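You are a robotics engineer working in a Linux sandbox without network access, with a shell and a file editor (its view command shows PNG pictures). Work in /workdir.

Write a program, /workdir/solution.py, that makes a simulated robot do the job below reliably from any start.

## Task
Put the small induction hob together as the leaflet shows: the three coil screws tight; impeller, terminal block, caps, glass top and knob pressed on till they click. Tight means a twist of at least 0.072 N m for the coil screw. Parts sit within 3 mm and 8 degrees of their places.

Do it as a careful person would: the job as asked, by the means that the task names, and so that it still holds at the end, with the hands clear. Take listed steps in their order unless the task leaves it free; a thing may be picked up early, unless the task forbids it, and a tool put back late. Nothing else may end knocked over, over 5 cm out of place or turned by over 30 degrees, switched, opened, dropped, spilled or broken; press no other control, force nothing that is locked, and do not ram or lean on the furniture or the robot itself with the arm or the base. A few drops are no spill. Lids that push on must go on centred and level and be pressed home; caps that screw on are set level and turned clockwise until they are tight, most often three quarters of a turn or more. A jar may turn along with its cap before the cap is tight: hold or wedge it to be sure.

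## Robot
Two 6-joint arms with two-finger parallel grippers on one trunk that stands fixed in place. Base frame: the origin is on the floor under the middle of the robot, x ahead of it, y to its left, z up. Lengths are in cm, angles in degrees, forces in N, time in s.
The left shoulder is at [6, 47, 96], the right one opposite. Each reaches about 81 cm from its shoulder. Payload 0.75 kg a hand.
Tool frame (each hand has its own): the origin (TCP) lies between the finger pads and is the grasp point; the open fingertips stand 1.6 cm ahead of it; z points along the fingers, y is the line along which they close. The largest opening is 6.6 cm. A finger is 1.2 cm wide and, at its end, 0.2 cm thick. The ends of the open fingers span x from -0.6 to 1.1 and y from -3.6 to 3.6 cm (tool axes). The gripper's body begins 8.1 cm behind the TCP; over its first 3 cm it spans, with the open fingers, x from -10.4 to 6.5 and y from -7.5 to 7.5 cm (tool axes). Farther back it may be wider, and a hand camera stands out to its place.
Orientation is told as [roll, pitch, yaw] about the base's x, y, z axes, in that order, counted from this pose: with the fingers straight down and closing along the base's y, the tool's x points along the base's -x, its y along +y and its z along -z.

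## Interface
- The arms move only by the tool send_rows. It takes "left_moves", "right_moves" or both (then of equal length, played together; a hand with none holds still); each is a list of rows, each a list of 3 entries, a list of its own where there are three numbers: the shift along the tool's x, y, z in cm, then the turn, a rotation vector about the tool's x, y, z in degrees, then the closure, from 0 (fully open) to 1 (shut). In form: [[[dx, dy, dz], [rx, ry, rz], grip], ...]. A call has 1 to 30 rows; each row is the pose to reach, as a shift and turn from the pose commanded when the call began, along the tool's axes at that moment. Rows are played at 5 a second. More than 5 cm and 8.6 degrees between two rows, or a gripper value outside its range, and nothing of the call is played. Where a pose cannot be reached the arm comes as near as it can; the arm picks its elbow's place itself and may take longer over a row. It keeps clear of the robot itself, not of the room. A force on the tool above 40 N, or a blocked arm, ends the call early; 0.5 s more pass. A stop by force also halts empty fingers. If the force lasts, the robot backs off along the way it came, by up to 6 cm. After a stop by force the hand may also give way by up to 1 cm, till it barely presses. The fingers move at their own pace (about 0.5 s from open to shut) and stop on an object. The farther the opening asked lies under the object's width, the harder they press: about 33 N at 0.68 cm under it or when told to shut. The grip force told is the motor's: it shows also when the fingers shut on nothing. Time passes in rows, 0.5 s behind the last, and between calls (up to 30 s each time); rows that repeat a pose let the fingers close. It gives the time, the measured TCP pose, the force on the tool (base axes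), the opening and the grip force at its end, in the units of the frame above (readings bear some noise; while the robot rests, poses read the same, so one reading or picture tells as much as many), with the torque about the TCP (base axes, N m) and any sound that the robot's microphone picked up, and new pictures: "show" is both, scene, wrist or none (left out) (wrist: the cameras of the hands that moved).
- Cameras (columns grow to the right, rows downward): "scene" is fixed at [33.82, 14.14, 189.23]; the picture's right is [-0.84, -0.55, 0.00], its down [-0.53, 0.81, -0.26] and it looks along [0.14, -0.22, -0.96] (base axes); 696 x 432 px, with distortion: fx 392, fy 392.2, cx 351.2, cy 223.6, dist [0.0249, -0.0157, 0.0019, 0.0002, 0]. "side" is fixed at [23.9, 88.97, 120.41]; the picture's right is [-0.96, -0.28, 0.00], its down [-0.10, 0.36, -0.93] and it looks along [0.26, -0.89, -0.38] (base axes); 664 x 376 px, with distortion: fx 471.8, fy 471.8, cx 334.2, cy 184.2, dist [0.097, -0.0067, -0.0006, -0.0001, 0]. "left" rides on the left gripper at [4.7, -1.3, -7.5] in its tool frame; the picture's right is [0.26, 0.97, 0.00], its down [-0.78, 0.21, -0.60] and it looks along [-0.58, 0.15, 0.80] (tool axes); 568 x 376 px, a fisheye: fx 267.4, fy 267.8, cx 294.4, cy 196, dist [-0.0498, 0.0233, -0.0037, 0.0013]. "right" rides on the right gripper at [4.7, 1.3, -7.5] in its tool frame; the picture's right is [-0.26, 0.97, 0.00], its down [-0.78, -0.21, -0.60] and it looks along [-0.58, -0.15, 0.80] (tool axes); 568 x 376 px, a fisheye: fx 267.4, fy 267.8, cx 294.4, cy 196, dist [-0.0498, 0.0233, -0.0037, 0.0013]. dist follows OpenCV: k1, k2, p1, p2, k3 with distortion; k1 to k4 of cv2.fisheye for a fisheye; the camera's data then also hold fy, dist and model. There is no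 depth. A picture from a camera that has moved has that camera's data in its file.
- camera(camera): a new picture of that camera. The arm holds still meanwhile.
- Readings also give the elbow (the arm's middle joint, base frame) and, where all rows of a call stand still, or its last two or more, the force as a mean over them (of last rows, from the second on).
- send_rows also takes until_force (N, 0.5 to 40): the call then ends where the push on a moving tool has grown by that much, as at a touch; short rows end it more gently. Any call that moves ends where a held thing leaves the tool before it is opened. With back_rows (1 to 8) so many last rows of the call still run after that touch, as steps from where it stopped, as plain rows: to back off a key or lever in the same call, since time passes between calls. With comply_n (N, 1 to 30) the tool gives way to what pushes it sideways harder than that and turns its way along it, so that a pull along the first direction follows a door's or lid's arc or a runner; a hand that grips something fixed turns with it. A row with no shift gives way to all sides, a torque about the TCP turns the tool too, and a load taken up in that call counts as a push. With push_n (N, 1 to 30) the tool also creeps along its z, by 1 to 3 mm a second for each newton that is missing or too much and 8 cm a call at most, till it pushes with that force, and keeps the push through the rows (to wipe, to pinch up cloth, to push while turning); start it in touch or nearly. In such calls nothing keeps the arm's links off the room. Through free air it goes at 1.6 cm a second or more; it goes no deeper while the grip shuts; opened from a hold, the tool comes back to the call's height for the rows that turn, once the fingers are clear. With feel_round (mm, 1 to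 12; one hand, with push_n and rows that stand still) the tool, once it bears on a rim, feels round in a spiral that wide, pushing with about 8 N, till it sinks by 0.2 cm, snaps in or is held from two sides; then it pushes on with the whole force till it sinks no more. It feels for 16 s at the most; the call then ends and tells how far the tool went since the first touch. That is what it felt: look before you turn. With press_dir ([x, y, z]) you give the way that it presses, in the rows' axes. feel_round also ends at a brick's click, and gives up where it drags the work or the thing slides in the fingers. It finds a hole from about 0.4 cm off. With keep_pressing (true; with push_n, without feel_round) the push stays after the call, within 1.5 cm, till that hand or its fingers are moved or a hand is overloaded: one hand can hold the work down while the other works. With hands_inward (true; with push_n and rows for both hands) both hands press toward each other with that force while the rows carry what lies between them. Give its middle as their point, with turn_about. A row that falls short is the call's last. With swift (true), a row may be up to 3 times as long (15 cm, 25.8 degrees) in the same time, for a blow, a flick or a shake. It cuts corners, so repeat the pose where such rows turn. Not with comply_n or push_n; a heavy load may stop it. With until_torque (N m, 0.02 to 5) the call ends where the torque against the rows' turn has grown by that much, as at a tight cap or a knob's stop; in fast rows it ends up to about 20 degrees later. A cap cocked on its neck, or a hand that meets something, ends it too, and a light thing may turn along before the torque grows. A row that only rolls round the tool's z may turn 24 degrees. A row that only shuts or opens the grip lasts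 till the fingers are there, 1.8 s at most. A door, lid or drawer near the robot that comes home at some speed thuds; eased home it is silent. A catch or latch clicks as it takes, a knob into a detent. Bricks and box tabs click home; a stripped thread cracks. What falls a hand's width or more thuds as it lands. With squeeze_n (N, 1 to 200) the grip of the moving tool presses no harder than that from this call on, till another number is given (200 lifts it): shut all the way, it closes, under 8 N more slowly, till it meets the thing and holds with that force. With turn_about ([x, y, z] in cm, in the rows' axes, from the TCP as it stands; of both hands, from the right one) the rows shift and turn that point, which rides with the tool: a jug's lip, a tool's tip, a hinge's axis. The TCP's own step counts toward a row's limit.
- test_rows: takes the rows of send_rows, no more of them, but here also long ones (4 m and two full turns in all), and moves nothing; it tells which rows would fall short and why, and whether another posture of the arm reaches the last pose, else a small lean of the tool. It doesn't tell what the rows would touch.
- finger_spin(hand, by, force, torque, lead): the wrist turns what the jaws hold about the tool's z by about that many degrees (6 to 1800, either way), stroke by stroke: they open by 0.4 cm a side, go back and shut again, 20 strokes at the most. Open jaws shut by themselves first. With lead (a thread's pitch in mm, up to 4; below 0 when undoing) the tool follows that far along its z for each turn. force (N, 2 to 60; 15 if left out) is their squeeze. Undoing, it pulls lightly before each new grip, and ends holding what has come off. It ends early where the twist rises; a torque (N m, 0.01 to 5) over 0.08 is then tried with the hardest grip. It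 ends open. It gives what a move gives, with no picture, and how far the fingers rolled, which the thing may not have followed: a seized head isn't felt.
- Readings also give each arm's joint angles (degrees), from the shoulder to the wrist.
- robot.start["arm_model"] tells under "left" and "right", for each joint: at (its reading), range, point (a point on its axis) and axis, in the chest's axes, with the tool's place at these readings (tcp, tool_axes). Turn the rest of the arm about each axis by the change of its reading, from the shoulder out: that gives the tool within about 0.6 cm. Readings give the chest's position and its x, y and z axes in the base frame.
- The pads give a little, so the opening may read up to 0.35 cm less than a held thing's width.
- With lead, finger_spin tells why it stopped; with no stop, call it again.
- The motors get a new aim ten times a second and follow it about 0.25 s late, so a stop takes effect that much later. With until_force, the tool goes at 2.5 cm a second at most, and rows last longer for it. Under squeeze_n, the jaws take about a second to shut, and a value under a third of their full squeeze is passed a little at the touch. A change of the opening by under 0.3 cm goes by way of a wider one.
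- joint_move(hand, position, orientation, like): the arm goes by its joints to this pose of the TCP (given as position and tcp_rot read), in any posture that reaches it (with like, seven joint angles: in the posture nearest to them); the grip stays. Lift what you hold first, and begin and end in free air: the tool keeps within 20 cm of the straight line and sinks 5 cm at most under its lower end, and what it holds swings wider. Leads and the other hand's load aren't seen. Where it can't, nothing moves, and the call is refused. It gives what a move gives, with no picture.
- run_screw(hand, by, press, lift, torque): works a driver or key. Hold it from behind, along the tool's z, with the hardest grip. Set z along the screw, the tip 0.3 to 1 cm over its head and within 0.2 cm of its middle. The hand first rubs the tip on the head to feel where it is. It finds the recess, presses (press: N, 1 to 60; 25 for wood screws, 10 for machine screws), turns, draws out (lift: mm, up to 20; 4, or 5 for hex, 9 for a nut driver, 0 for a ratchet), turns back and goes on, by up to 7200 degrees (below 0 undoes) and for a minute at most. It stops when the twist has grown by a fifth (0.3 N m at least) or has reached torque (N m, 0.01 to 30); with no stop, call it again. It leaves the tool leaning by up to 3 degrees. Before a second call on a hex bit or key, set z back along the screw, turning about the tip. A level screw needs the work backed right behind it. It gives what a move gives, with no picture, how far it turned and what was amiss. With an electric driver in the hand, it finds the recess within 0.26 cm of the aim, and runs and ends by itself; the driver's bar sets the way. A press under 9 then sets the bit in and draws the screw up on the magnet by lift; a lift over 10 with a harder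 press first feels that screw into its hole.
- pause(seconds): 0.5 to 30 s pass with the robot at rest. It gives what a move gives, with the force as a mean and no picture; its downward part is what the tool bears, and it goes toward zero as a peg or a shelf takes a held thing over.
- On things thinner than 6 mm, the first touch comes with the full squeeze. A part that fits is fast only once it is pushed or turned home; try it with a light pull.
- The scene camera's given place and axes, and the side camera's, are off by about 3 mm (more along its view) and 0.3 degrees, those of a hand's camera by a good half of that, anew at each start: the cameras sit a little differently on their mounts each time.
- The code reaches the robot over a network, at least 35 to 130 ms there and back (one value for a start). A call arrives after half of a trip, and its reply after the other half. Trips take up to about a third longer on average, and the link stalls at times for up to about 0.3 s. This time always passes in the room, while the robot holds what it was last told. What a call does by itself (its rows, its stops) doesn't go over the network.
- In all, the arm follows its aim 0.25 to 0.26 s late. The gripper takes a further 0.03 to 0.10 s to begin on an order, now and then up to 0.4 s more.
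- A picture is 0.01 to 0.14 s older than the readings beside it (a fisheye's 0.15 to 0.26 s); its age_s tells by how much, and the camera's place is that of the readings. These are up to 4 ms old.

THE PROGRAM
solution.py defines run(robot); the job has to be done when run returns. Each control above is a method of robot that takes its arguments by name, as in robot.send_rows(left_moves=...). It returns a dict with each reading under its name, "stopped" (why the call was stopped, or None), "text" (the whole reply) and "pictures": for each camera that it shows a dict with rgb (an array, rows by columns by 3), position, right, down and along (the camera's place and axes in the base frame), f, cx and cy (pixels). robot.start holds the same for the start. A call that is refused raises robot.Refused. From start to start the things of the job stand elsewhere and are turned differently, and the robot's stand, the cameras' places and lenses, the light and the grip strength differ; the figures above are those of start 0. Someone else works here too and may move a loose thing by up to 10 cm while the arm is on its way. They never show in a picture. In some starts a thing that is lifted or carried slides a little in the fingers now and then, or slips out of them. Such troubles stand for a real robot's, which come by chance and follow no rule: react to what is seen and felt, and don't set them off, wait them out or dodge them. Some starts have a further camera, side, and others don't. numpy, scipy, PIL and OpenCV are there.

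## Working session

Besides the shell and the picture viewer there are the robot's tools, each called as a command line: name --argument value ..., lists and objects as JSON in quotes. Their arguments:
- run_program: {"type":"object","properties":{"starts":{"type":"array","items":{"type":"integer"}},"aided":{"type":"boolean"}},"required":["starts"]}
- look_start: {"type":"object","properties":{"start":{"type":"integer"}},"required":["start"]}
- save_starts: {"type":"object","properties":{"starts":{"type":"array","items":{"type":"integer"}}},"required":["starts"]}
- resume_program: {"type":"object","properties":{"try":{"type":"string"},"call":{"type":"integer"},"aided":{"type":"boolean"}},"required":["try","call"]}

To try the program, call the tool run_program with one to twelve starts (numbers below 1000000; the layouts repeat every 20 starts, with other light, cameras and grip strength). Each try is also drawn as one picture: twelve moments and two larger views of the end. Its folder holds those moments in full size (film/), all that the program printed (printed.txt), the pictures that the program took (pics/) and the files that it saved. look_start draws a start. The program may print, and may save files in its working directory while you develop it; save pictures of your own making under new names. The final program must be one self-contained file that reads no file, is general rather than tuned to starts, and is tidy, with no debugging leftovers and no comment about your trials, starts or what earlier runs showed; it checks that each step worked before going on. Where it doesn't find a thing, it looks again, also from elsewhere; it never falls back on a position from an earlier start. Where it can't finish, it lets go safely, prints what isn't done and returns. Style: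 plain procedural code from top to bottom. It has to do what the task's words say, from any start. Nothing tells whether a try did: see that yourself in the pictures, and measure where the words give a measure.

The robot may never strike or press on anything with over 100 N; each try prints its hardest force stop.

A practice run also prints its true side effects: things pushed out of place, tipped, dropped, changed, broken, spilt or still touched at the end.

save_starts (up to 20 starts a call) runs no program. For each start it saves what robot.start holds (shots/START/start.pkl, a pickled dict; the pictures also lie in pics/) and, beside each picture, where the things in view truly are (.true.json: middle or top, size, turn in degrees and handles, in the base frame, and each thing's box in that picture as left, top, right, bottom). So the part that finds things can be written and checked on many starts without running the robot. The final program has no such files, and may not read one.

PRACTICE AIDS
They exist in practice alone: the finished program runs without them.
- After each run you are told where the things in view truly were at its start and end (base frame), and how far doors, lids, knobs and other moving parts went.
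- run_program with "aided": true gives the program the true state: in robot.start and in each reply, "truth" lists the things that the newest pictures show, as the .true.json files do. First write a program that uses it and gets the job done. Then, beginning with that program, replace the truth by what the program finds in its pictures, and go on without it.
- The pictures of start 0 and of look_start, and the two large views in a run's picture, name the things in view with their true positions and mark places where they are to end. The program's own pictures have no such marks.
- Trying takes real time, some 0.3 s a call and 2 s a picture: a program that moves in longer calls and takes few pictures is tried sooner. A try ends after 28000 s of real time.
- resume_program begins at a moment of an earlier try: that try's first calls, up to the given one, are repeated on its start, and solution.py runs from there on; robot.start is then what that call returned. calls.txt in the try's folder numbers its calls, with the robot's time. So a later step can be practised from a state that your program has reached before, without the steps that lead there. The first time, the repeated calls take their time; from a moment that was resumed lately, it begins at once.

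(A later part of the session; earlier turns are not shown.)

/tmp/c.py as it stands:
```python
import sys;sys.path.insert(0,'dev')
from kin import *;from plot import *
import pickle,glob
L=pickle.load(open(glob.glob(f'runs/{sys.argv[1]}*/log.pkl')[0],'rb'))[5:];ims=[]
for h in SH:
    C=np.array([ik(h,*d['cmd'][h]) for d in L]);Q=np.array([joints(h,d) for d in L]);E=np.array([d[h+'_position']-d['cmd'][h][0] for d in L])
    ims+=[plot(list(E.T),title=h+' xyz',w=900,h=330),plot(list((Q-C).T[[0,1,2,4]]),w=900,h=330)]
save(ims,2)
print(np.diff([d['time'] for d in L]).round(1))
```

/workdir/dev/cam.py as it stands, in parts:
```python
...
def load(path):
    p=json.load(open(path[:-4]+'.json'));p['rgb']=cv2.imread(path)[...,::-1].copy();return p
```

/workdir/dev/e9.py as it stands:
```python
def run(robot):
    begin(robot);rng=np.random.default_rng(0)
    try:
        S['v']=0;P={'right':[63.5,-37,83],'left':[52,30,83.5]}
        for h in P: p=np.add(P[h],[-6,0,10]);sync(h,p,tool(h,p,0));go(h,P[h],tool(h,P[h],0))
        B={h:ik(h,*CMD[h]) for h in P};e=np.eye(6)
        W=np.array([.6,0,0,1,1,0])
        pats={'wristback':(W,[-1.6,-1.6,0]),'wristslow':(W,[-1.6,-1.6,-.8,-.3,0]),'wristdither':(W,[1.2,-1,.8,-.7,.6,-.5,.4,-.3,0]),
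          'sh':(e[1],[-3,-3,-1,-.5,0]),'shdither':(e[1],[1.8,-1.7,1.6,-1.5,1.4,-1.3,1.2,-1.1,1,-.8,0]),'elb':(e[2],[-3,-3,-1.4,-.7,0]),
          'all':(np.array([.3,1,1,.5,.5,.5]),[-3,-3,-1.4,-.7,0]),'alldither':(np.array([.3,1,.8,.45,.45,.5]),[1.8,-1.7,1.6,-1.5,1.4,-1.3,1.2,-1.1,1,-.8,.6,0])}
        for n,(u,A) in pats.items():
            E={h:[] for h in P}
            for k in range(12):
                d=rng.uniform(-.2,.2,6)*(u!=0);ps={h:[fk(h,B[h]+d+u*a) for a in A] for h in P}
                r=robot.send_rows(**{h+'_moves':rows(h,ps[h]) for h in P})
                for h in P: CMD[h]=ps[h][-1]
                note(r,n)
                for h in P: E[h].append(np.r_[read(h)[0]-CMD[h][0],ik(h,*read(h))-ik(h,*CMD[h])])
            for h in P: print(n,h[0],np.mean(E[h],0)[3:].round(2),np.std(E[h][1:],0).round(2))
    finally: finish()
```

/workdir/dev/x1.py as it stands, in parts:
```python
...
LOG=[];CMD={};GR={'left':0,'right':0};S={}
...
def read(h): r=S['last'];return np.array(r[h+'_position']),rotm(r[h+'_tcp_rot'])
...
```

run_program --starts '[17]' --aided true

```text
start 17: the program crashed; ended at 139 s after 77 calls; force stops 0; side effects: none; picture: runs/013_start17/film.png
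truly, at the start (base frame, cm): cooling fan frame middle [69.8, -41.5, 76.0], turned -90.0 degrees; green power module middle [49.8, -23.5, 77.1], turned -90.0 degrees; key and display strip middle [39.8, -1.5, 78.1], turned -90.0 degrees; touch key spring middle [52.8, -34.5, 76.0], turned -90.0 degrees; touch key spring middle [52.8, -39.0, 76.0], turned -90.0 degrees; air baffle middle [46.8, -41.5, 76.3], turned -90.0 degrees; induction coil middle [65.4, -25.5, 76.8], turned -90.0 degrees; sensor holder middle [52.8, -43.5, 75.9], turned -90.0 degrees; heat sensor middle [40.8, -32.5, 76.0], turned -90.0 degrees; fan impeller middle [60.3, -41.5, 75.9], turned -90.0 degrees; red retaining cap middle [39.8, 15.0, 75.8], turned -90.0 degrees; red retaining cap middle [39.8, 19.4, 75.8], turned -90.0 degrees; red retaining cap middle [39.8, 23.8, 75.8], turned -90.0 degrees; red retaining cap middle [39.8, 28.2, 75.8], turned -90.0 degrees; mains terminal block middle [46.8, -34.0, 76.0], turned -90.0 degrees; coil screw middle [40.8, -17.5, 75.8], turned -90.0 degrees
truly, at the end (base frame, cm): cooling fan frame middle [69.8, -41.5, 76.0], turned -90.0 degrees; green power module middle [49.8, -23.5, 77.1], turned -90.0 degrees; key and display strip middle [39.8, -1.5, 78.1], turned -90.0 degrees; touch key spring middle [52.8, -34.5, 76.0], turned -90.0 degrees; touch key spring middle [52.8, -39.0, 76.0], turned -90.0 degrees; air baffle middle [46.8, -41.5, 76.3], turned -90.0 degrees; induction coil middle [65.4, -25.5, 76.8], turned -90.0 degrees; sensor holder middle [52.8, -43.5, 75.9], turned -90.0 degrees; heat sensor middle [40.8, -32.5, 76.0], turned -90.0 degrees; fan impeller middle [60.3, -41.5, 75.9], turned -90.0 degrees; red retaining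 cap middle [39.8, 15.0, 75.8], turned -90.0 degrees; red retaining cap middle [39.8, 19.4, 75.8], turned -90.0 degrees; red retaining cap middle [39.8, 23.8, 75.8], turned -90.0 degrees; red retaining cap middle [39.8, 28.2, 75.8], turned -90.0 degrees; mains terminal block middle [46.8, -34.0, 76.0], turned -90.0 degrees; coil screw middle [40.8, -17.5, 75.8], turned -90.0 degrees
wristback r [-0.    0.82  0.51 -0.18 -0.16 -0.03] [0.1  0.04 0.12 0.05 0.14 0.45 0.1  0.31 0.06]
wristback l [-0.07  0.66  0.36 -0.2  -0.17 -0.01] [0.09 0.05 0.08 0.06 0.02 0.15 0.1  0.16 0.12]
wristslow r [-0.11  1.07  0.6  -0.22 -0.4  -0.04] [0.11 0.06 0.21 0.06 0.06 0.41 0.07 0.29 0.08]
wristslow l [-0.04  0.75  0.48 -0.23 -0.22  0.08] [0.08 0.06 0.05 0.07 0.02 0.1  0.12 0.21 0.1 ]
wristdither r [ 0.04  1.09  0.37 -0.08  0.   -0.03] [0.1  0.04 0.18 0.05 0.06 0.39 0.07 0.26 0.07]
wristdither l [-0.02  0.8   0.4   0.03 -0.   -0.07] [0.06 0.06 0.07 0.06 0.03 0.16 0.09 0.17 0.12]
sh r [ 0.03  0.34  0.72 -0.03 -0.23  0.2 ] [0.1  0.02 0.13 0.02 0.25 0.51 0.04 0.34 0.02]
sh l [ 0.02  0.16  0.58 -0.02 -0.16  0.06] [0.04 0.04 0.08 0.04 0.09 0.08 0.05 0.13 0.13]
shdither r [ 0.06  1.36  0.82 -0.05 -0.25  0.02] [0.13 0.05 0.3  0.05 0.24 0.6  0.05 0.43 0.12]
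shdither l [ 0.03  1.29  0.48 -0.01 -0.08 -0.02] [0.05 0.05 0.09 0.05 0.12 0.17 0.06 0.21 0.08]
elb r [ 0.03  1.19  0.43 -0.04 -0.22 -0.05] [0.05 0.01 0.09 0.02 0.04 0.21 0.05 0.2  0.14]
elb l [-0.02  1.14  0.22 -0.01 -0.09 -0.16] [0.08 0.03 0.08 0.04 0.05 0.17 0.06 0.08 0.09]
Traceback (most recent call last):
  File "solution.py", line 87, in run
    r=robot.send_rows(**{h+'_moves':rows(h,ps[h]) for h in P})
Refused: row 1 steps farther than a row can; nothing moved
```

```bash
cd /workdir && python /tmp/c.py 013 >/dev/null
```

```text
(no output)
```

View /tmp/a.png

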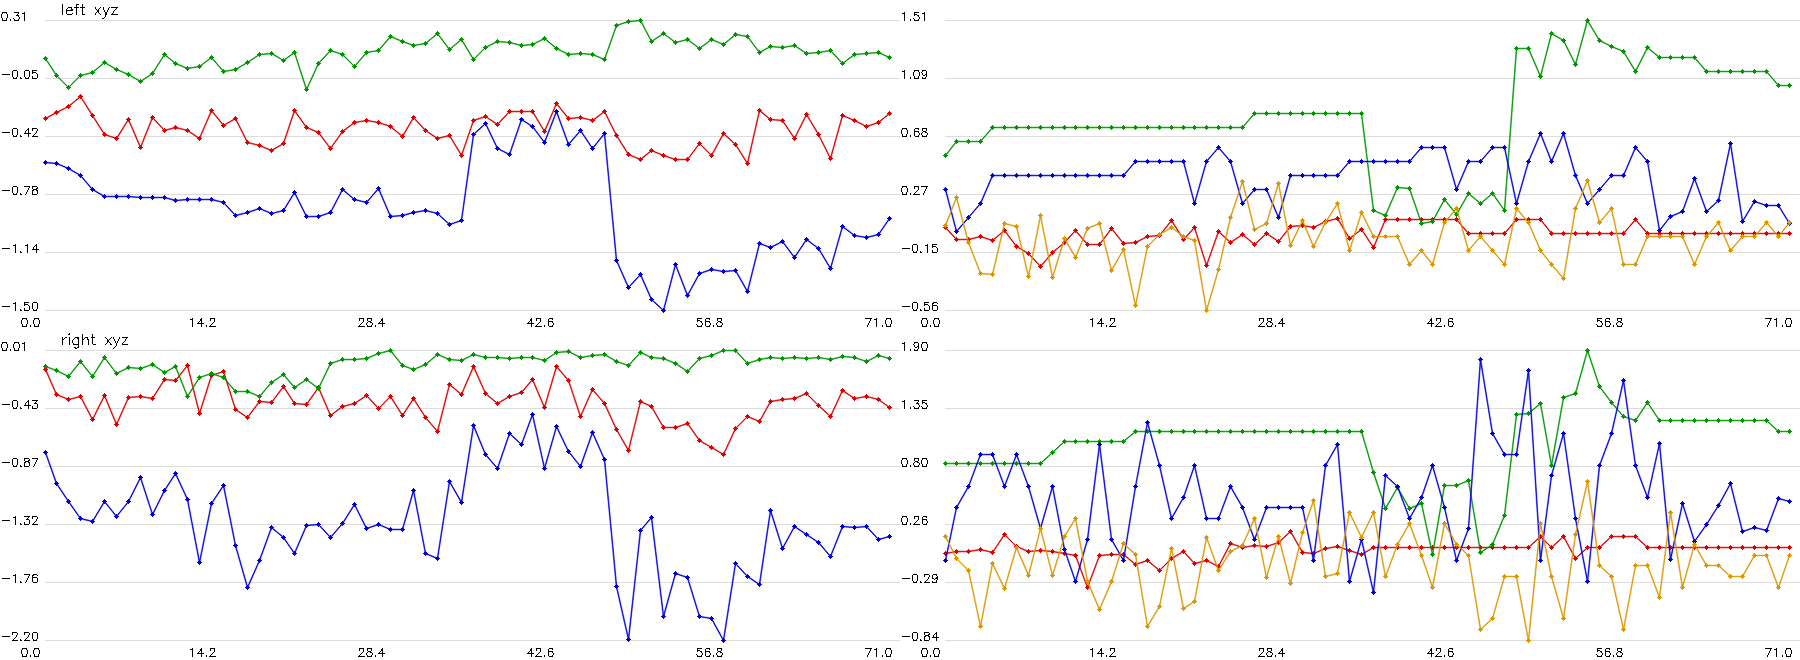

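```bash
cd /workdir && python - <<'E'
import pickle
L=pickle.load(open('runs/006_start17/log.pkl','rb'))
print([d['right_ft_force'][0] for d in L[3:45]])
s=open('dev/e9.py').read()
a=s.index("pats={");b=s.index("        for n,(u,A)")
s=s[:a]+"pats={'rep':(W,[-1.6,-1.6,0,0,0,0]),'still':(W*0,[0,0,0]),'tiny':(W,[0]),'roll':(e[5],[-4,0]),'taper':(W,[-1.6,-1.6,-.8,-.4,-.2,-.1,-.05,0]),'waist':(e[0],[-1,0])}\n"+s[b:]
s=s.replace("'left':[52,30,83.5]","'left':[64.8,40,83.5]").replace("np.std(E[h][1:],0).round(2))","np.std(E[h][1:],0).round(2),np.std([d[h+'_ft_force'][0] for d in LOG[-11:]]).round(1))")
open('dev/e9.py','w').write(s)
E
cat dev/x1.py dev/e9.py > solution.py
```

```text
[-8.2, -8.1, -7.9, -7.5, -5.9, -7.3, -5.8, -5.7, -6.5, -8.0, -1.5, -3.0, -0.6, -0.3, -1.6, -0.5, -7.8, -2.4, -1.5, -3.2, -2.6, -1.8, -1.6, -7.8, -8.3, -7.8, -6.5, -3.3, -1.9, -2.3, -8.2, -5.4, -6.1, -6.9, -7.2, -5.3, -5.9, 0.2, -5.6, 1.5, -0.9, -8.5]
```

run_program --starts '[17]' --aided true

```text
start 17: the program ran to its end; ended at 99 s after 76 calls; force stops 0; side effects: none; picture: runs/014_start17/film.png
truly, at the start (base frame, cm): cooling fan frame middle [69.8, -41.5, 76.0], turned -90.0 degrees; green power module middle [49.8, -23.5, 77.1], turned -90.0 degrees; key and display strip middle [39.8, -1.5, 78.1], turned -90.0 degrees; touch key spring middle [52.8, -34.5, 76.0], turned -90.0 degrees; touch key spring middle [52.8, -39.0, 76.0], turned -90.0 degrees; air baffle middle [46.8, -41.5, 76.3], turned -90.0 degrees; induction coil middle [65.4, -25.5, 76.8], turned -90.0 degrees; sensor holder middle [52.8, -43.5, 75.9], turned -90.0 degrees; heat sensor middle [40.8, -32.5, 76.0], turned -90.0 degrees; fan impeller middle [60.3, -41.5, 75.9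], turned -90.0 degrees; red retaining cap middle [39.8, 15.0, 75.8], turned -90.0 degrees; red retaining cap middle [39.8, 19.4, 75.8], turned -90.0 degrees; red retaining cap middle [39.8, 23.8, 75.8], turned -90.0 degrees; red retaining cap middle [39.8, 28.2, 75.8], turned -90.0 degrees; mains terminal block middle [46.8, -34.0, 76.0], turned -90.0 degrees; coil screw middle [40.8, -17.5, 75.8], turned -90.0 degrees
truly, at the end (base frame, cm): cooling fan frame middle [69.8, -41.5, 76.0], turned -90.0 degrees; green power module middle [49.8, -23.5, 77.1], turned -90.0 degrees; key and display strip middle [39.8, -1.5, 78.1], turned -90.0 degrees; touch key spring middle [52.8, -34.5, 76.0], turned -90.0 degrees; touch key spring middle [52.8, -39.0, 76.0], turned -90.0 degrees; air baffle middle [46.8, -41.5, 76.3], turned -90.0 degrees; induction coil middle [65.4, -25.5, 76.8], turned -90.0 degrees; sensor holder middle [52.8, -43.5, 75.9], turned -90.0 degrees; heat sensor middle [40.8, -32.5, 76.0], turned -90.0 degrees; fan impeller middle [60.3, -41.5, 75.9], turned -90.0 degrees; red retaining cap middle [39.8, 15.0, 75.8], turned -90.0 degrees; red retaining cap middle [39.8, 19.4, 75.8], turned -90.0 degrees; red retaining cap middle [39.8, 23.8, 75.8], turned -90.0 degrees; red retaining cap middle [39.8, 28.2, 75.8], turned -90.0 degrees; mains terminal block middle [46.8, -34.0, 76.0], turned -90.0 degrees; coil screw middle [40.8, -17.5, 75.8], turned -90.0 degrees
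rep r [ 0.05  0.85  0.69 -0.19 -0.2   0.03] [0.09 0.06 0.18 0.07 0.07 0.33 0.1  0.3  0.09] 5.0
rep l [-0.03  1.57  0.22 -0.14  0.05 -0.04] [0.2  0.07 0.5  0.07 0.11 0.94 0.09 0.61 0.08] 7.5
still r [-0.02  0.98  0.45 -0.16 -0.25  0.16] [0.02 0.01 0.03 0.01 0.05 0.1  0.05 0.08 0.04] 1.1
still l [-0.03  1.31  0.44 -0.2  -0.16 -0.11] [0.01 0.01 0.01 0.01 0.06 0.12 0.   0.06 0.01] 1.1
tiny r [-0.    1.01  0.3  -0.    0.13  0.1 ] [0.06 0.12 0.09 0.12 0.06 0.12 0.15 0.24 0.03] 6.4
tiny l [ 0.02  1.26  0.64 -0.13 -0.09 -0.02] [0.04 0.13 0.16 0.12 0.13 0.22 0.13 0.17 0.04] 6.7
roll r [ 0.04  1.05  0.61 -0.07 -0.19 -0.25] [0.03 0.02 0.11 0.01 0.05 0.2  0.04 0.22 0.16] 6.5
roll l [ 0.08  1.17  1.07 -0.1  -0.4  -0.24] [0.05 0.01 0.15 0.02 0.06 0.25 0.03 0.21 0.08] 3.3
taper r [-0.1   1.    0.68 -0.21 -0.26  0.05] [0.06 0.05 0.11 0.04 0.06 0.24 0.06 0.24 0.04] 7.2
taper l [-0.12  1.29  0.66 -0.29 -0.16  0.08] [0.09 0.04 0.27 0.04 0.13 0.4  0.06 0.26 0.04] 5.3
waist r [-0.16  0.99  0.43 -0.03 -0.03 -0.05] [0.06 0.07 0.14 0.07 0.04 0.32 0.06 0.32 0.08] 7.8
waist l [-0.15  1.22  1.02 -0.05 -0.29  0.11] [0.11 0.07 0.37 0.05 0.12 0.57 0.05 0.38 0.05] 8.3
```

```bash
cd /workdir && python /tmp/c.py 014 >/dev/null
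```

```text
(no output)
```

View /tmp/a.png

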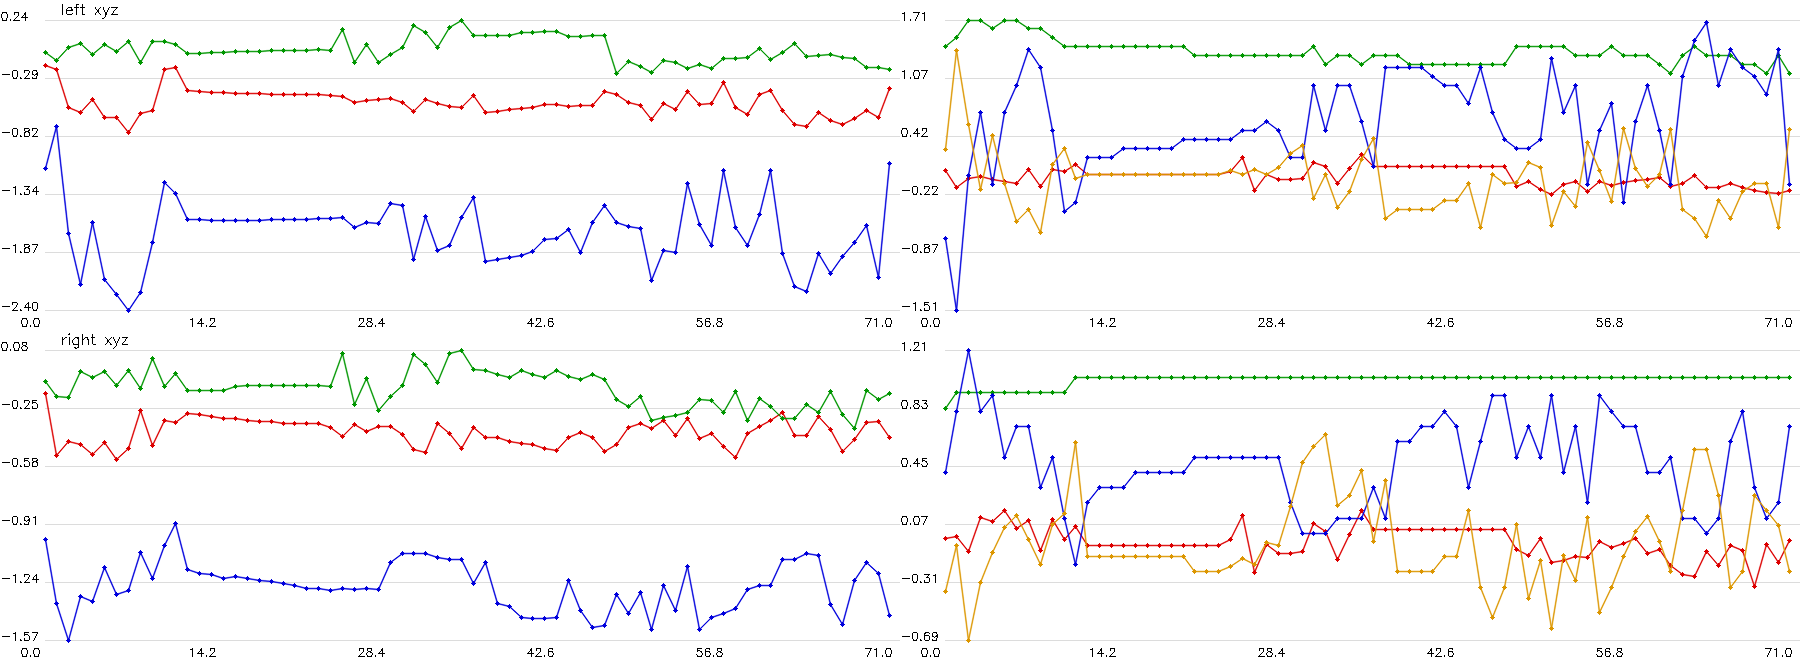

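```bash
cd /workdir && ls -la . src dev runs
```

```text
.:
total 44
drwxr-xr-x  8 agent agent 4096 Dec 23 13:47 .
drwxr-xr-x 22 root  root  4096 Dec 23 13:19 ..
drwxr-xr-x  2 agent agent 4096 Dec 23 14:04 dev
drwxr-xr-x  2 agent agent 4096 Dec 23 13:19 pics
drwxr-xr-x 16 agent agent 4096 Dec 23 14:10 runs
drwxr-xr-x 22 agent agent 4096 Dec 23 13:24 shots
-rw-r--r--  1 agent agent 5380 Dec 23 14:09 solution.py
drwxr-xr-x  2 agent agent 4096 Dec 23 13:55 src
drwxr-xr-x  3 agent agent 4096 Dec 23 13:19 start0

dev:
total 536
drwxr-xr-x 2 agent agent   4096 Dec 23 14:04 .
drwxr-xr-x 8 agent agent   4096 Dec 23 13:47 ..
-rw-r--r-- 1 agent agent   5624 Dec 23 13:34 ba.py
-rw-r--r-- 1 agent agent    469 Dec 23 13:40 cal17.pkl
-rw-r--r-- 1 agent agent   1799 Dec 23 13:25 cam.py
-rw-r--r-- 1 agent agent    844 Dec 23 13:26 e1.py
-rw-r--r-- 1 agent agent   1224 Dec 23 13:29 e2.py
-rw-r--r-- 1 agent agent   1450 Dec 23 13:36 e3.py
-rw-r--r-- 1 agent agent    647 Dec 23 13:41 e4.py
-rw-r--r-- 1 agent agent    454 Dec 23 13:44 e5.py
-rw-r--r-- 1 agent agent    537 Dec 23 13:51 e6.py
-rw-r--r-- 1 agent agent   1408 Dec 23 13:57 e7.py
-rw-r--r-- 1 agent agent   1008 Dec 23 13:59 e8.py
-rw-r--r-- 1 agent agent   1102 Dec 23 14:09 e9.py
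-rw-r--r-- 1 agent agent   3189 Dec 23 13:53 fing.py
-rw-r--r-- 1 agent agent    837 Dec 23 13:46 g17.py
-rw-r--r-- 1 agent agent   4153 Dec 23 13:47 geo.py
-rw-r--r-- 1 agent agent   1625 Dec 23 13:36 kba.py
-rw-r--r-- 1 agent agent   2939 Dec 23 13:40 kba2.py
-rw-r--r-- 1 agent agent   1281 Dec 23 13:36 kin.py
-rw-r--r-- 1 agent agent 427365 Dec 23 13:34 masks.pkl
-rw-r--r-- 1 agent agent    682 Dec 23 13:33 mont.py
-rw-r--r-- 1 agent agent    940 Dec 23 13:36 orth.py
-rw-r--r-- 1 agent agent   1149 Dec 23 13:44 plot.py
-rw-r--r-- 1 agent agent   2182 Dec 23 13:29 x0.py
-rw-r--r-- 1 agent agent   4278 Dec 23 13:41 x1.py
-rw-r--r-- 1 agent agent   1797 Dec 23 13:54 x2.py

runs:
total 64
drwxr-xr-x 16 agent agent 4096 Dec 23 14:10 .
drwxr-xr-x  8 agent agent 4096 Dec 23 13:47 ..
drwxr-xr-x  4 agent agent 4096 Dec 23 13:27 002_start5
drwxr-xr-x  4 agent agent 4096 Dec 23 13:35 003_start17
drwxr-xr-x  4 agent agent 4096 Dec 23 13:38 004_start17
drwxr-xr-x  4 agent agent 4096 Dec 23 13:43 005_start17
drwxr-xr-x  4 agent agent 4096 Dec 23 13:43 005_start3
drwxr-xr-x  4 agent agent 4096 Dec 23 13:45 006_start17
drwxr-xr-x  4 agent agent 4096 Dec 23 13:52 007_start17
drwxr-xr-x  4 agent agent 4096 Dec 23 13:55 008_start17
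drwxr-xr-x  4 agent agent 4096 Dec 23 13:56 009_start17
drwxr-xr-x  4 agent agent 4096 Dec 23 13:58 010_start17
drwxr-xr-x  4 agent agent 4096 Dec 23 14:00 011_start17
drwxr-xr-x  4 agent agent 4096 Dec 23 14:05 012_start17
drwxr-xr-x  4 agent agent 4096 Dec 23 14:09 013_start17
drwxr-xr-x  4 agent agent 4096 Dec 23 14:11 014_start17

src:
total 28
drwxr-xr-x 2 agent agent 4096 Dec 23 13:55 .
drwxr-xr-x 8 agent agent 4096 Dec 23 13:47 ..
-rw-r--r-- 1 agent agent 1548 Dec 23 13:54 a_math.py
-rw-r--r-- 1 agent agent 4766 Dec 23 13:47 b_solids.py
-rw-r--r-- 1 agent agent 7349 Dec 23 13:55 c_arm.py
```

```bash
cd /workdir && cat src/a_math.py src/b_solids.py src/c_arm.py
```

```text
import itertools
from collections import namedtuple
from types import SimpleNamespace

import cv2
import numpy as np
from scipy.spatial.transform import Rotation

# ----------------------------------------------------------------------------
# Poses (4 x 4 matrices; centimetres and degrees throughout)
# ----------------------------------------------------------------------------

inv = np.linalg.inv
norm = np.linalg.norm


def shift(x=0.0, y=0.0, z=0.0):
    pose = np.eye(4)
    pose[:3, 3] = x, y, z
    return pose


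def turn(x=0.0, y=0.0, z=0.0):
    """Rotation by a rotation vector."""
    pose = np.eye(4)
    pose[:3, :3] = cv2.Rodrigues(np.radians([x, y, z]))[0]
    return pose


def nudge(six):
    """Pose from a shift and a rotation vector."""
    pose = turn(*six[3:])
    pose[:3, 3] = six[:3]
    return pose


def six_of(pose):
    """Shift and rotation vector of a pose."""
    return np.r_[pose[:3, 3], Rotation.from_matrix(pose[:3, :3]).as_rotvec(degrees=True)]


def carry(pose, points):
    return np.asarray(points, float) @ pose[:3, :3].T + pose[:3, 3]


def wrap(angle, period=360.0):
    return (angle + period / 2) % period - period / 2


def bearing(vector):
    return np.degrees(np.arctan2(vector[1], vector[0]))


def yaw_of(pose):
    return np.degrees(np.arctan2(pose[1, 0] - pose[0, 1], pose[0, 0] + pose[1, 1]))


def tilt_of(pose):
    return np.degrees(np.arccos(np.clip(pose[2, 2], -1, 1)))


def polar(radius, angle):
    return radius * np.array([np.cos(np.radians(angle)), np.sin(np.radians(angle))])


# ----------------------------------------------------------------------------
# Shapes: upright prisms with rounded corners
# ----------------------------------------------------------------------------

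# use: which edges show (t top, b bottom, s sides) and whether it hides what is behind it (o)
Solid = namedtuple("Solid", "x y hx hy corner z0 z1 yaw use")


def block(x, y, hx, hy, z0, z1, use="tbso", corner=0.0, yaw=0.0):
    return Solid(x, y, hx, hy, corner, z0, z1, yaw, use)


def drum(x, y, radius, z0, z1, use="tbso"):
    return Solid(x, y, radius, radius, radius, z0, z1, 0.0, use)


def circle(x, y, radius, z):
    return drum(x, y, radius, z, z, "t")


OUTLINES = {}


def outline(solid):
    """Points round a solid's plan, in order, and their outward normals."""
    if solid not in OUTLINES:
        step = np.clip((solid.hx + solid.hy) / 18, 0.07, 0.6)
        points, normals = [], []
        for side in range(4):
            out, along = polar(1, 90 * side), polar(1, 90 * side + 90)
            depth, half = (solid.hy, solid.hx) if side % 2 else (solid.hx, solid.hy)
            flat = half - solid.corner
            count = int(round(2 * flat / step))
            for i in range(count):
                points.append(out * depth + along * flat * ((2 * i + 1) / count - 1))
                normals.append(out)
            count = int(round(solid.corner * np.pi / 2 / step))
            for i in range(count):
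                normals.append(polar(1, 90 * (side + (i + 0.5) / count)))
                points.append(out * (depth - solid.corner) + along * flat + normals[-1] * solid.corner)
        spin = turn(z=solid.yaw)[:2, :2]
        OUTLINES[solid] = np.array(points) @ spin.T + (solid.x, solid.y), np.array(normals) @ spin.T
    return OUTLINES[solid]


def edges_of(shape, eye):
    """Edges that face the eye, as rows of point, tangent and edge number."""
    rows = []
    for number, solid in enumerate(shape):
        if solid.use == "o":
            continue
        points, normals = outline(solid)
        facing = ((eye[:2] - points) * normals).sum(1) > 0
        ends = (("t", solid.z1, eye[2] > solid.z1), ("b", solid.z0, eye[2] < solid.z0))
        for level, (letter, z, whole) in enumerate(ends):
            if letter in solid.use:
                ones = np.ones(len(points))
                ring = np.c_[points, z * ones, -normals[:, 1], normals[:, 0], 0 * ones, (3 * number + level) * ones]
                rows.append(ring[facing | whole])
        if "s" in solid.use:
            heights = np.arange(solid.z0 + 0.07, solid.z1 - 0.03, 0.1)
            for x, y in flanks(solid, eye):
                rows.append(np.array([[x, y, z, 0, 0, 1, 3 * number + 2] for z in heights]).reshape(-1, 7))
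    return np.vstack(rows)


def flanks(solid, eye):
    """The two places where the line of sight grazes a solid's plan."""
    spin = turn(z=solid.yaw)[:2, :2]
    local = (eye[:2] - (solid.x, solid.y)) @ spin
    inner = np.array([solid.hx, solid.hy]) - solid.corner
    if norm(np.maximum(abs(local) - inner, 0)) < solid.corner + 0.2:
        return []
    centres = inner * np.array([[1, 1], [1, -1], [-1, 1], [-1, -1]])
    middle = bearing(-local)
    angles = wrap(bearing((centres - local).T) - middle)
    spread = np.degrees(np.arcsin(solid.corner / norm(centres - local, axis=1)))
    places = []
    for sign in (1, -1):
        i = np.argmax(sign * angles + spread)
        places.append(centres[i] + polar(solid.corner, middle + angles[i] + sign * (spread[i] + 90)))
    return np.array(places) @ spin.T + (solid.x, solid.y)


def hidden_by(shape, points, eye, grow):
    """Which of the points the shape, grown by a margin, hides from the eye."""
    hidden = np.zeros(len(points), bool)
    for solid in shape:
        if "o" not in solid.use:
            continue
        to_solid = turn(z=-solid.yaw) @ shift(-solid.x, -solid.y, -(solid.z0 + solid.z1) / 2)
        start = carry(to_solid, points)
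        way = carry(to_solid, eye) - start + 1e-9
        half = np.maximum(np.array([solid.hx, solid.hy, (solid.z1 - solid.z0) / 2]) + grow, 0.01)
        if solid.corner < solid.hx:
            half[:2] -= 0.3 * solid.corner
        a, b = (-half - start) / way, (half - start) / way
        enter, leave = np.minimum(a, b).max(1), np.maximum(a, b).min(1)
        if solid.corner == solid.hx == solid.hy:
            length = (way[:, :2] ** 2).sum(1)
            middle = -(start[:, :2] * way[:, :2]).sum(1) / length
            chord = np.sqrt(np.maximum(middle ** 2 - ((start[:, :2] ** 2).sum(1) - half[0] ** 2) / length, 0))
            enter, leave = np.maximum(enter, middle - chord), np.minimum(leave, middle + chord)
        hidden |= np.maximum(enter, 0) < np.minimum(leave, 1)
    return hidden


# ----------------------------------------------------------------------------
# Arms: kinematics, errors of the readings, and moves through the joints' friction
# ----------------------------------------------------------------------------

UPPER_ARM = (5.955, 0.0, 30.0)
FOREARM = 30.0
HAND = 19.97
REACH = 59.2
DOWN = np.diag([-1.0, 1.0, -1.0, 1.0])
FINGERTIP = np.array([0.32, 0.0, 1.58])

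# Lead of the command over the reading, for a joint that turns back and one that turns on,
# and its growth as the arm stretches out.
LEAD = np.array([[-0.2, -1.45, -0.85, -0.2, -0.2, -0.3], [0.2, -0.1, 0.1, 0.2, 0.15, 0.3]])
LEAD_GROWTH = np.array([[0, -0.95, -0.35, 0, 0, 0], [0, -0.2, 0.15, 0, 0, 0]])

arms = {}
link = SimpleNamespace(robot=None, time=0.0, heard=[])


class Setback(Exception):
    """A step did not come off."""


def forward(arm, q):
    elbow = shift(*arm.shoulder) @ turn(z=q[0]) @ turn(y=q[1]) @ shift(*UPPER_ARM) @ turn(y=q[2])
    return elbow @ shift(z=FOREARM) @ turn(z=q[3]) @ turn(y=q[4]) @ turn(z=q[5]) @ shift(z=HAND)


def wrist_of(arm, pose):
    """The wrist's place, counted from the shoulder."""
    return pose[:3, 3] - HAND * pose[:3, 2] - arm.shoulder


def joints_for(arm, pose):
    wrist, upper = wrist_of(arm, pose), norm(UPPER_ARM)
    crank = bearing(UPPER_ARM[::-2])
    cosine = (wrist @ wrist - upper ** 2 - FOREARM ** 2) / (2 * upper * FOREARM)
    bend = np.degrees(np.arccos(np.clip(cosine, -1, 1)))
    waist = bearing(wrist)
    pitch = bearing((wrist[2], norm(wrist[:2]))) - bearing(polar(FOREARM, bend) + (upper, 0))
    hand = (turn(z=waist) @ turn(y=pitch + bend)).T @ pose
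    return np.array([waist, pitch - crank, bend + crank, bearing(hand[:, 2]), tilt_of(hand),
                     bearing((-hand[2, 0], hand[2, 1]))])


def joint_errors(q, errors):
    """True less read joint angles: fixed offsets, and the give of shoulder and elbow."""
    upper, fore = np.sin(np.radians([q[1] + 11, q[1] + q[2]]))
    return errors[:6] + (0, errors[6] * (2 * upper + fore) / 2.3, errors[7] * fore, 0, 0, 0)


def true_pose(arm, q, errors):
    return shift(*errors[8:11]) @ forward(arm, q + joint_errors(q, errors))


def reading_for(arm, pose):
    """The joint readings at which the tool truly has this pose."""
    q = joints_for(arm, shift(*-arm.errors[8:11]) @ pose)
    return q - joint_errors(q, arm.errors)


def can_reach(arm, pose):
    return 20 < norm(wrist_of(arm, pose)) < REACH and (abs(reading_for(arm, pose)[3:] - (0, 65, 0)) < (80, 55, 170)).all()


def pose_read(reply, hand):
    pose = shift(*reply[hand + "_position"])
    pose[:3, :3] = Rotation.from_euler("xyz", reply[hand + "_tcp_rot"], degrees=True).as_matrix()
    return pose @ DOWN


def take_readings(reply):
    link.time = reply["time"]
    for hand, arm in arms.items():
        arm.q = joints_for(arm, pose_read(reply, hand))
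        arm.pose = true_pose(arm, arm.q, arm.errors)
        arm.gap = reply[hand + "_finger_gap"]
        arm.grip_force = reply[hand + "_gripper_force"]
        arm.force = np.array(reply.get(hand + "_mean force", reply[hand + "_ft_force"]))


def connect(robot):
    link.robot = robot
    for hand in ("left", "right"):
        shoulder = np.round(robot.start["chest position"], 1) + robot.start["arm_model"][hand]["point"][1]
        arms[hand] = SimpleNamespace(name=hand, shoulder=shoulder, errors=np.zeros(17), grip=0.0, held=None,
                                     command=None, lead_fix=np.zeros((2, 6)))
    take_readings(robot.start)


def lead_to(arm, q):
    """The joint command that brings the arm to these readings against its friction."""
    arm.edge = np.clip(arm.edge + (q - arm.aim) / 0.06, 0, 1)
    arm.aim = q
    stretch = (norm(wrist_of(arm, forward(arm, q))[:2]) - 35) / 20
    back, on = LEAD + stretch * LEAD_GROWTH + arm.lead_fix
    return q + back + (on - back) * arm.edge


def regain(arm):
    """Make the commanded pose known again, as it is not at first and after a stop."""
    if arm.command is None:
        arm.aim, arm.edge = arm.q, np.full(6, 0.5)
        command = forward(arm, lead_to(arm, arm.q))
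        angles = Rotation.from_matrix((command @ DOWN)[:3, :3]).as_euler("xyz", degrees=True)
        take_readings(link.robot.joint_move(hand=arm.name, position=command[:3, 3].tolist(), orientation=angles.tolist()))
        arm.command = command


def aimed(arm):
    """The true pose that the arm was last sent to."""
    regain(arm)
    return true_pose(arm, arm.aim, arm.errors)


def follow(paths, **options):
    """Play lists of true poses, one row each, with one hand or both."""
    for first in range(0, max(map(len, paths.values())), 20):
        moves = {}
        for hand, path in paths.items():
            arm = arms[hand]
            regain(arm)
            poses = [forward(arm, lead_to(arm, reading_for(arm, pose))) for pose in path[first:first + 20]]
            steps = [six_of(inv(arm.command) @ pose).round(2) for pose in poses]
            moves[hand + "_moves"] = [[step[:3].tolist(), step[3:].tolist(), arm.grip] for step in steps]
            arm.command = arm.command @ nudge(steps[-1])
        reply = link.robot.send_rows(**moves, **options)
        take_readings(reply)
        if reply["stopped"] or "out of reach" in reply["text"]:
            for hand in paths:
                arms[hand].command = None
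            raise Setback(reply["stopped"] or "out of reach")


def way_to(arm, pose, step=3.0, rows=1):
    """Poses along which the wrist goes straight and its roll stays clear of the stops."""
    ends = []
    for end in (aimed(arm), pose):
        wrist = wrist_of(arm, end)
        lean = polar(tilt_of(end @ DOWN), bearing(end[:, 2]) - 90)
        yaw = yaw_of(turn(*-lean) @ end @ DOWN)
        ends.append(np.r_[wrist, lean, bearing(wrist) + wrap(yaw - bearing(wrist))])
    change = ends[1] - ends[0]
    count = int(np.ceil(max(rows, norm((pose - aimed(arm))[:3, 3]) / step, norm(change[3:]) / 7)))
    return [shift(*(arm.shoulder + v[:3])) @ turn(*v[3:5]) @ turn(z=v[5]) @ DOWN @ shift(z=HAND)
            for v in np.linspace(*ends, count + 1)[1:]]


def go(arm, pose, step=3.0, rows=1, **options):
    follow({arm.name: way_to(arm, pose, step, rows)}, **options)


def miss(arm, pose):
    """How far the fingertips are from where this pose has them."""
    return carry(arm.pose, FINGERTIP) - carry(pose, FINGERTIP)


def learn_lead(arm):
    """After a move through free air: correct the lead by what the joints fell short."""
    short = np.clip(arm.aim - arm.q, -0.8, 0.8)
    arm.lead_fix = np.clip(0.97 * arm.lead_fix + short * (0.2 + 0.4 * np.array([1 - arm.edge, arm.edge])), -1.5, 1.5)
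    arm.aim = arm.q


def settle(arm, pose, tolerance=0.06, step=1.5):
    """Go to a pose in free air and correct till the readings agree."""
    go(arm, pose, step)
    for attempt in range(10):
        if norm(miss(arm, pose) * (1, 1, 0.6)) < tolerance * (1 + attempt / 8):
            break
        learn_lead(arm)
        go(arm, pose)


def set_gap(arm, gap, force=200):
    arm.grip = float(np.clip(1 - gap / 6.58, 0, 1))
    go(arm, aimed(arm), rows=2, squeeze_n=force)


def hand_at(tip, yaw, lean=0.0):
    """Tool pose with the fingertips at a point, its camera facing along yaw, leaning that way."""
    return shift(*tip) @ turn(z=yaw) @ turn(y=-lean) @ DOWN @ shift(*-FINGERTIP)
```

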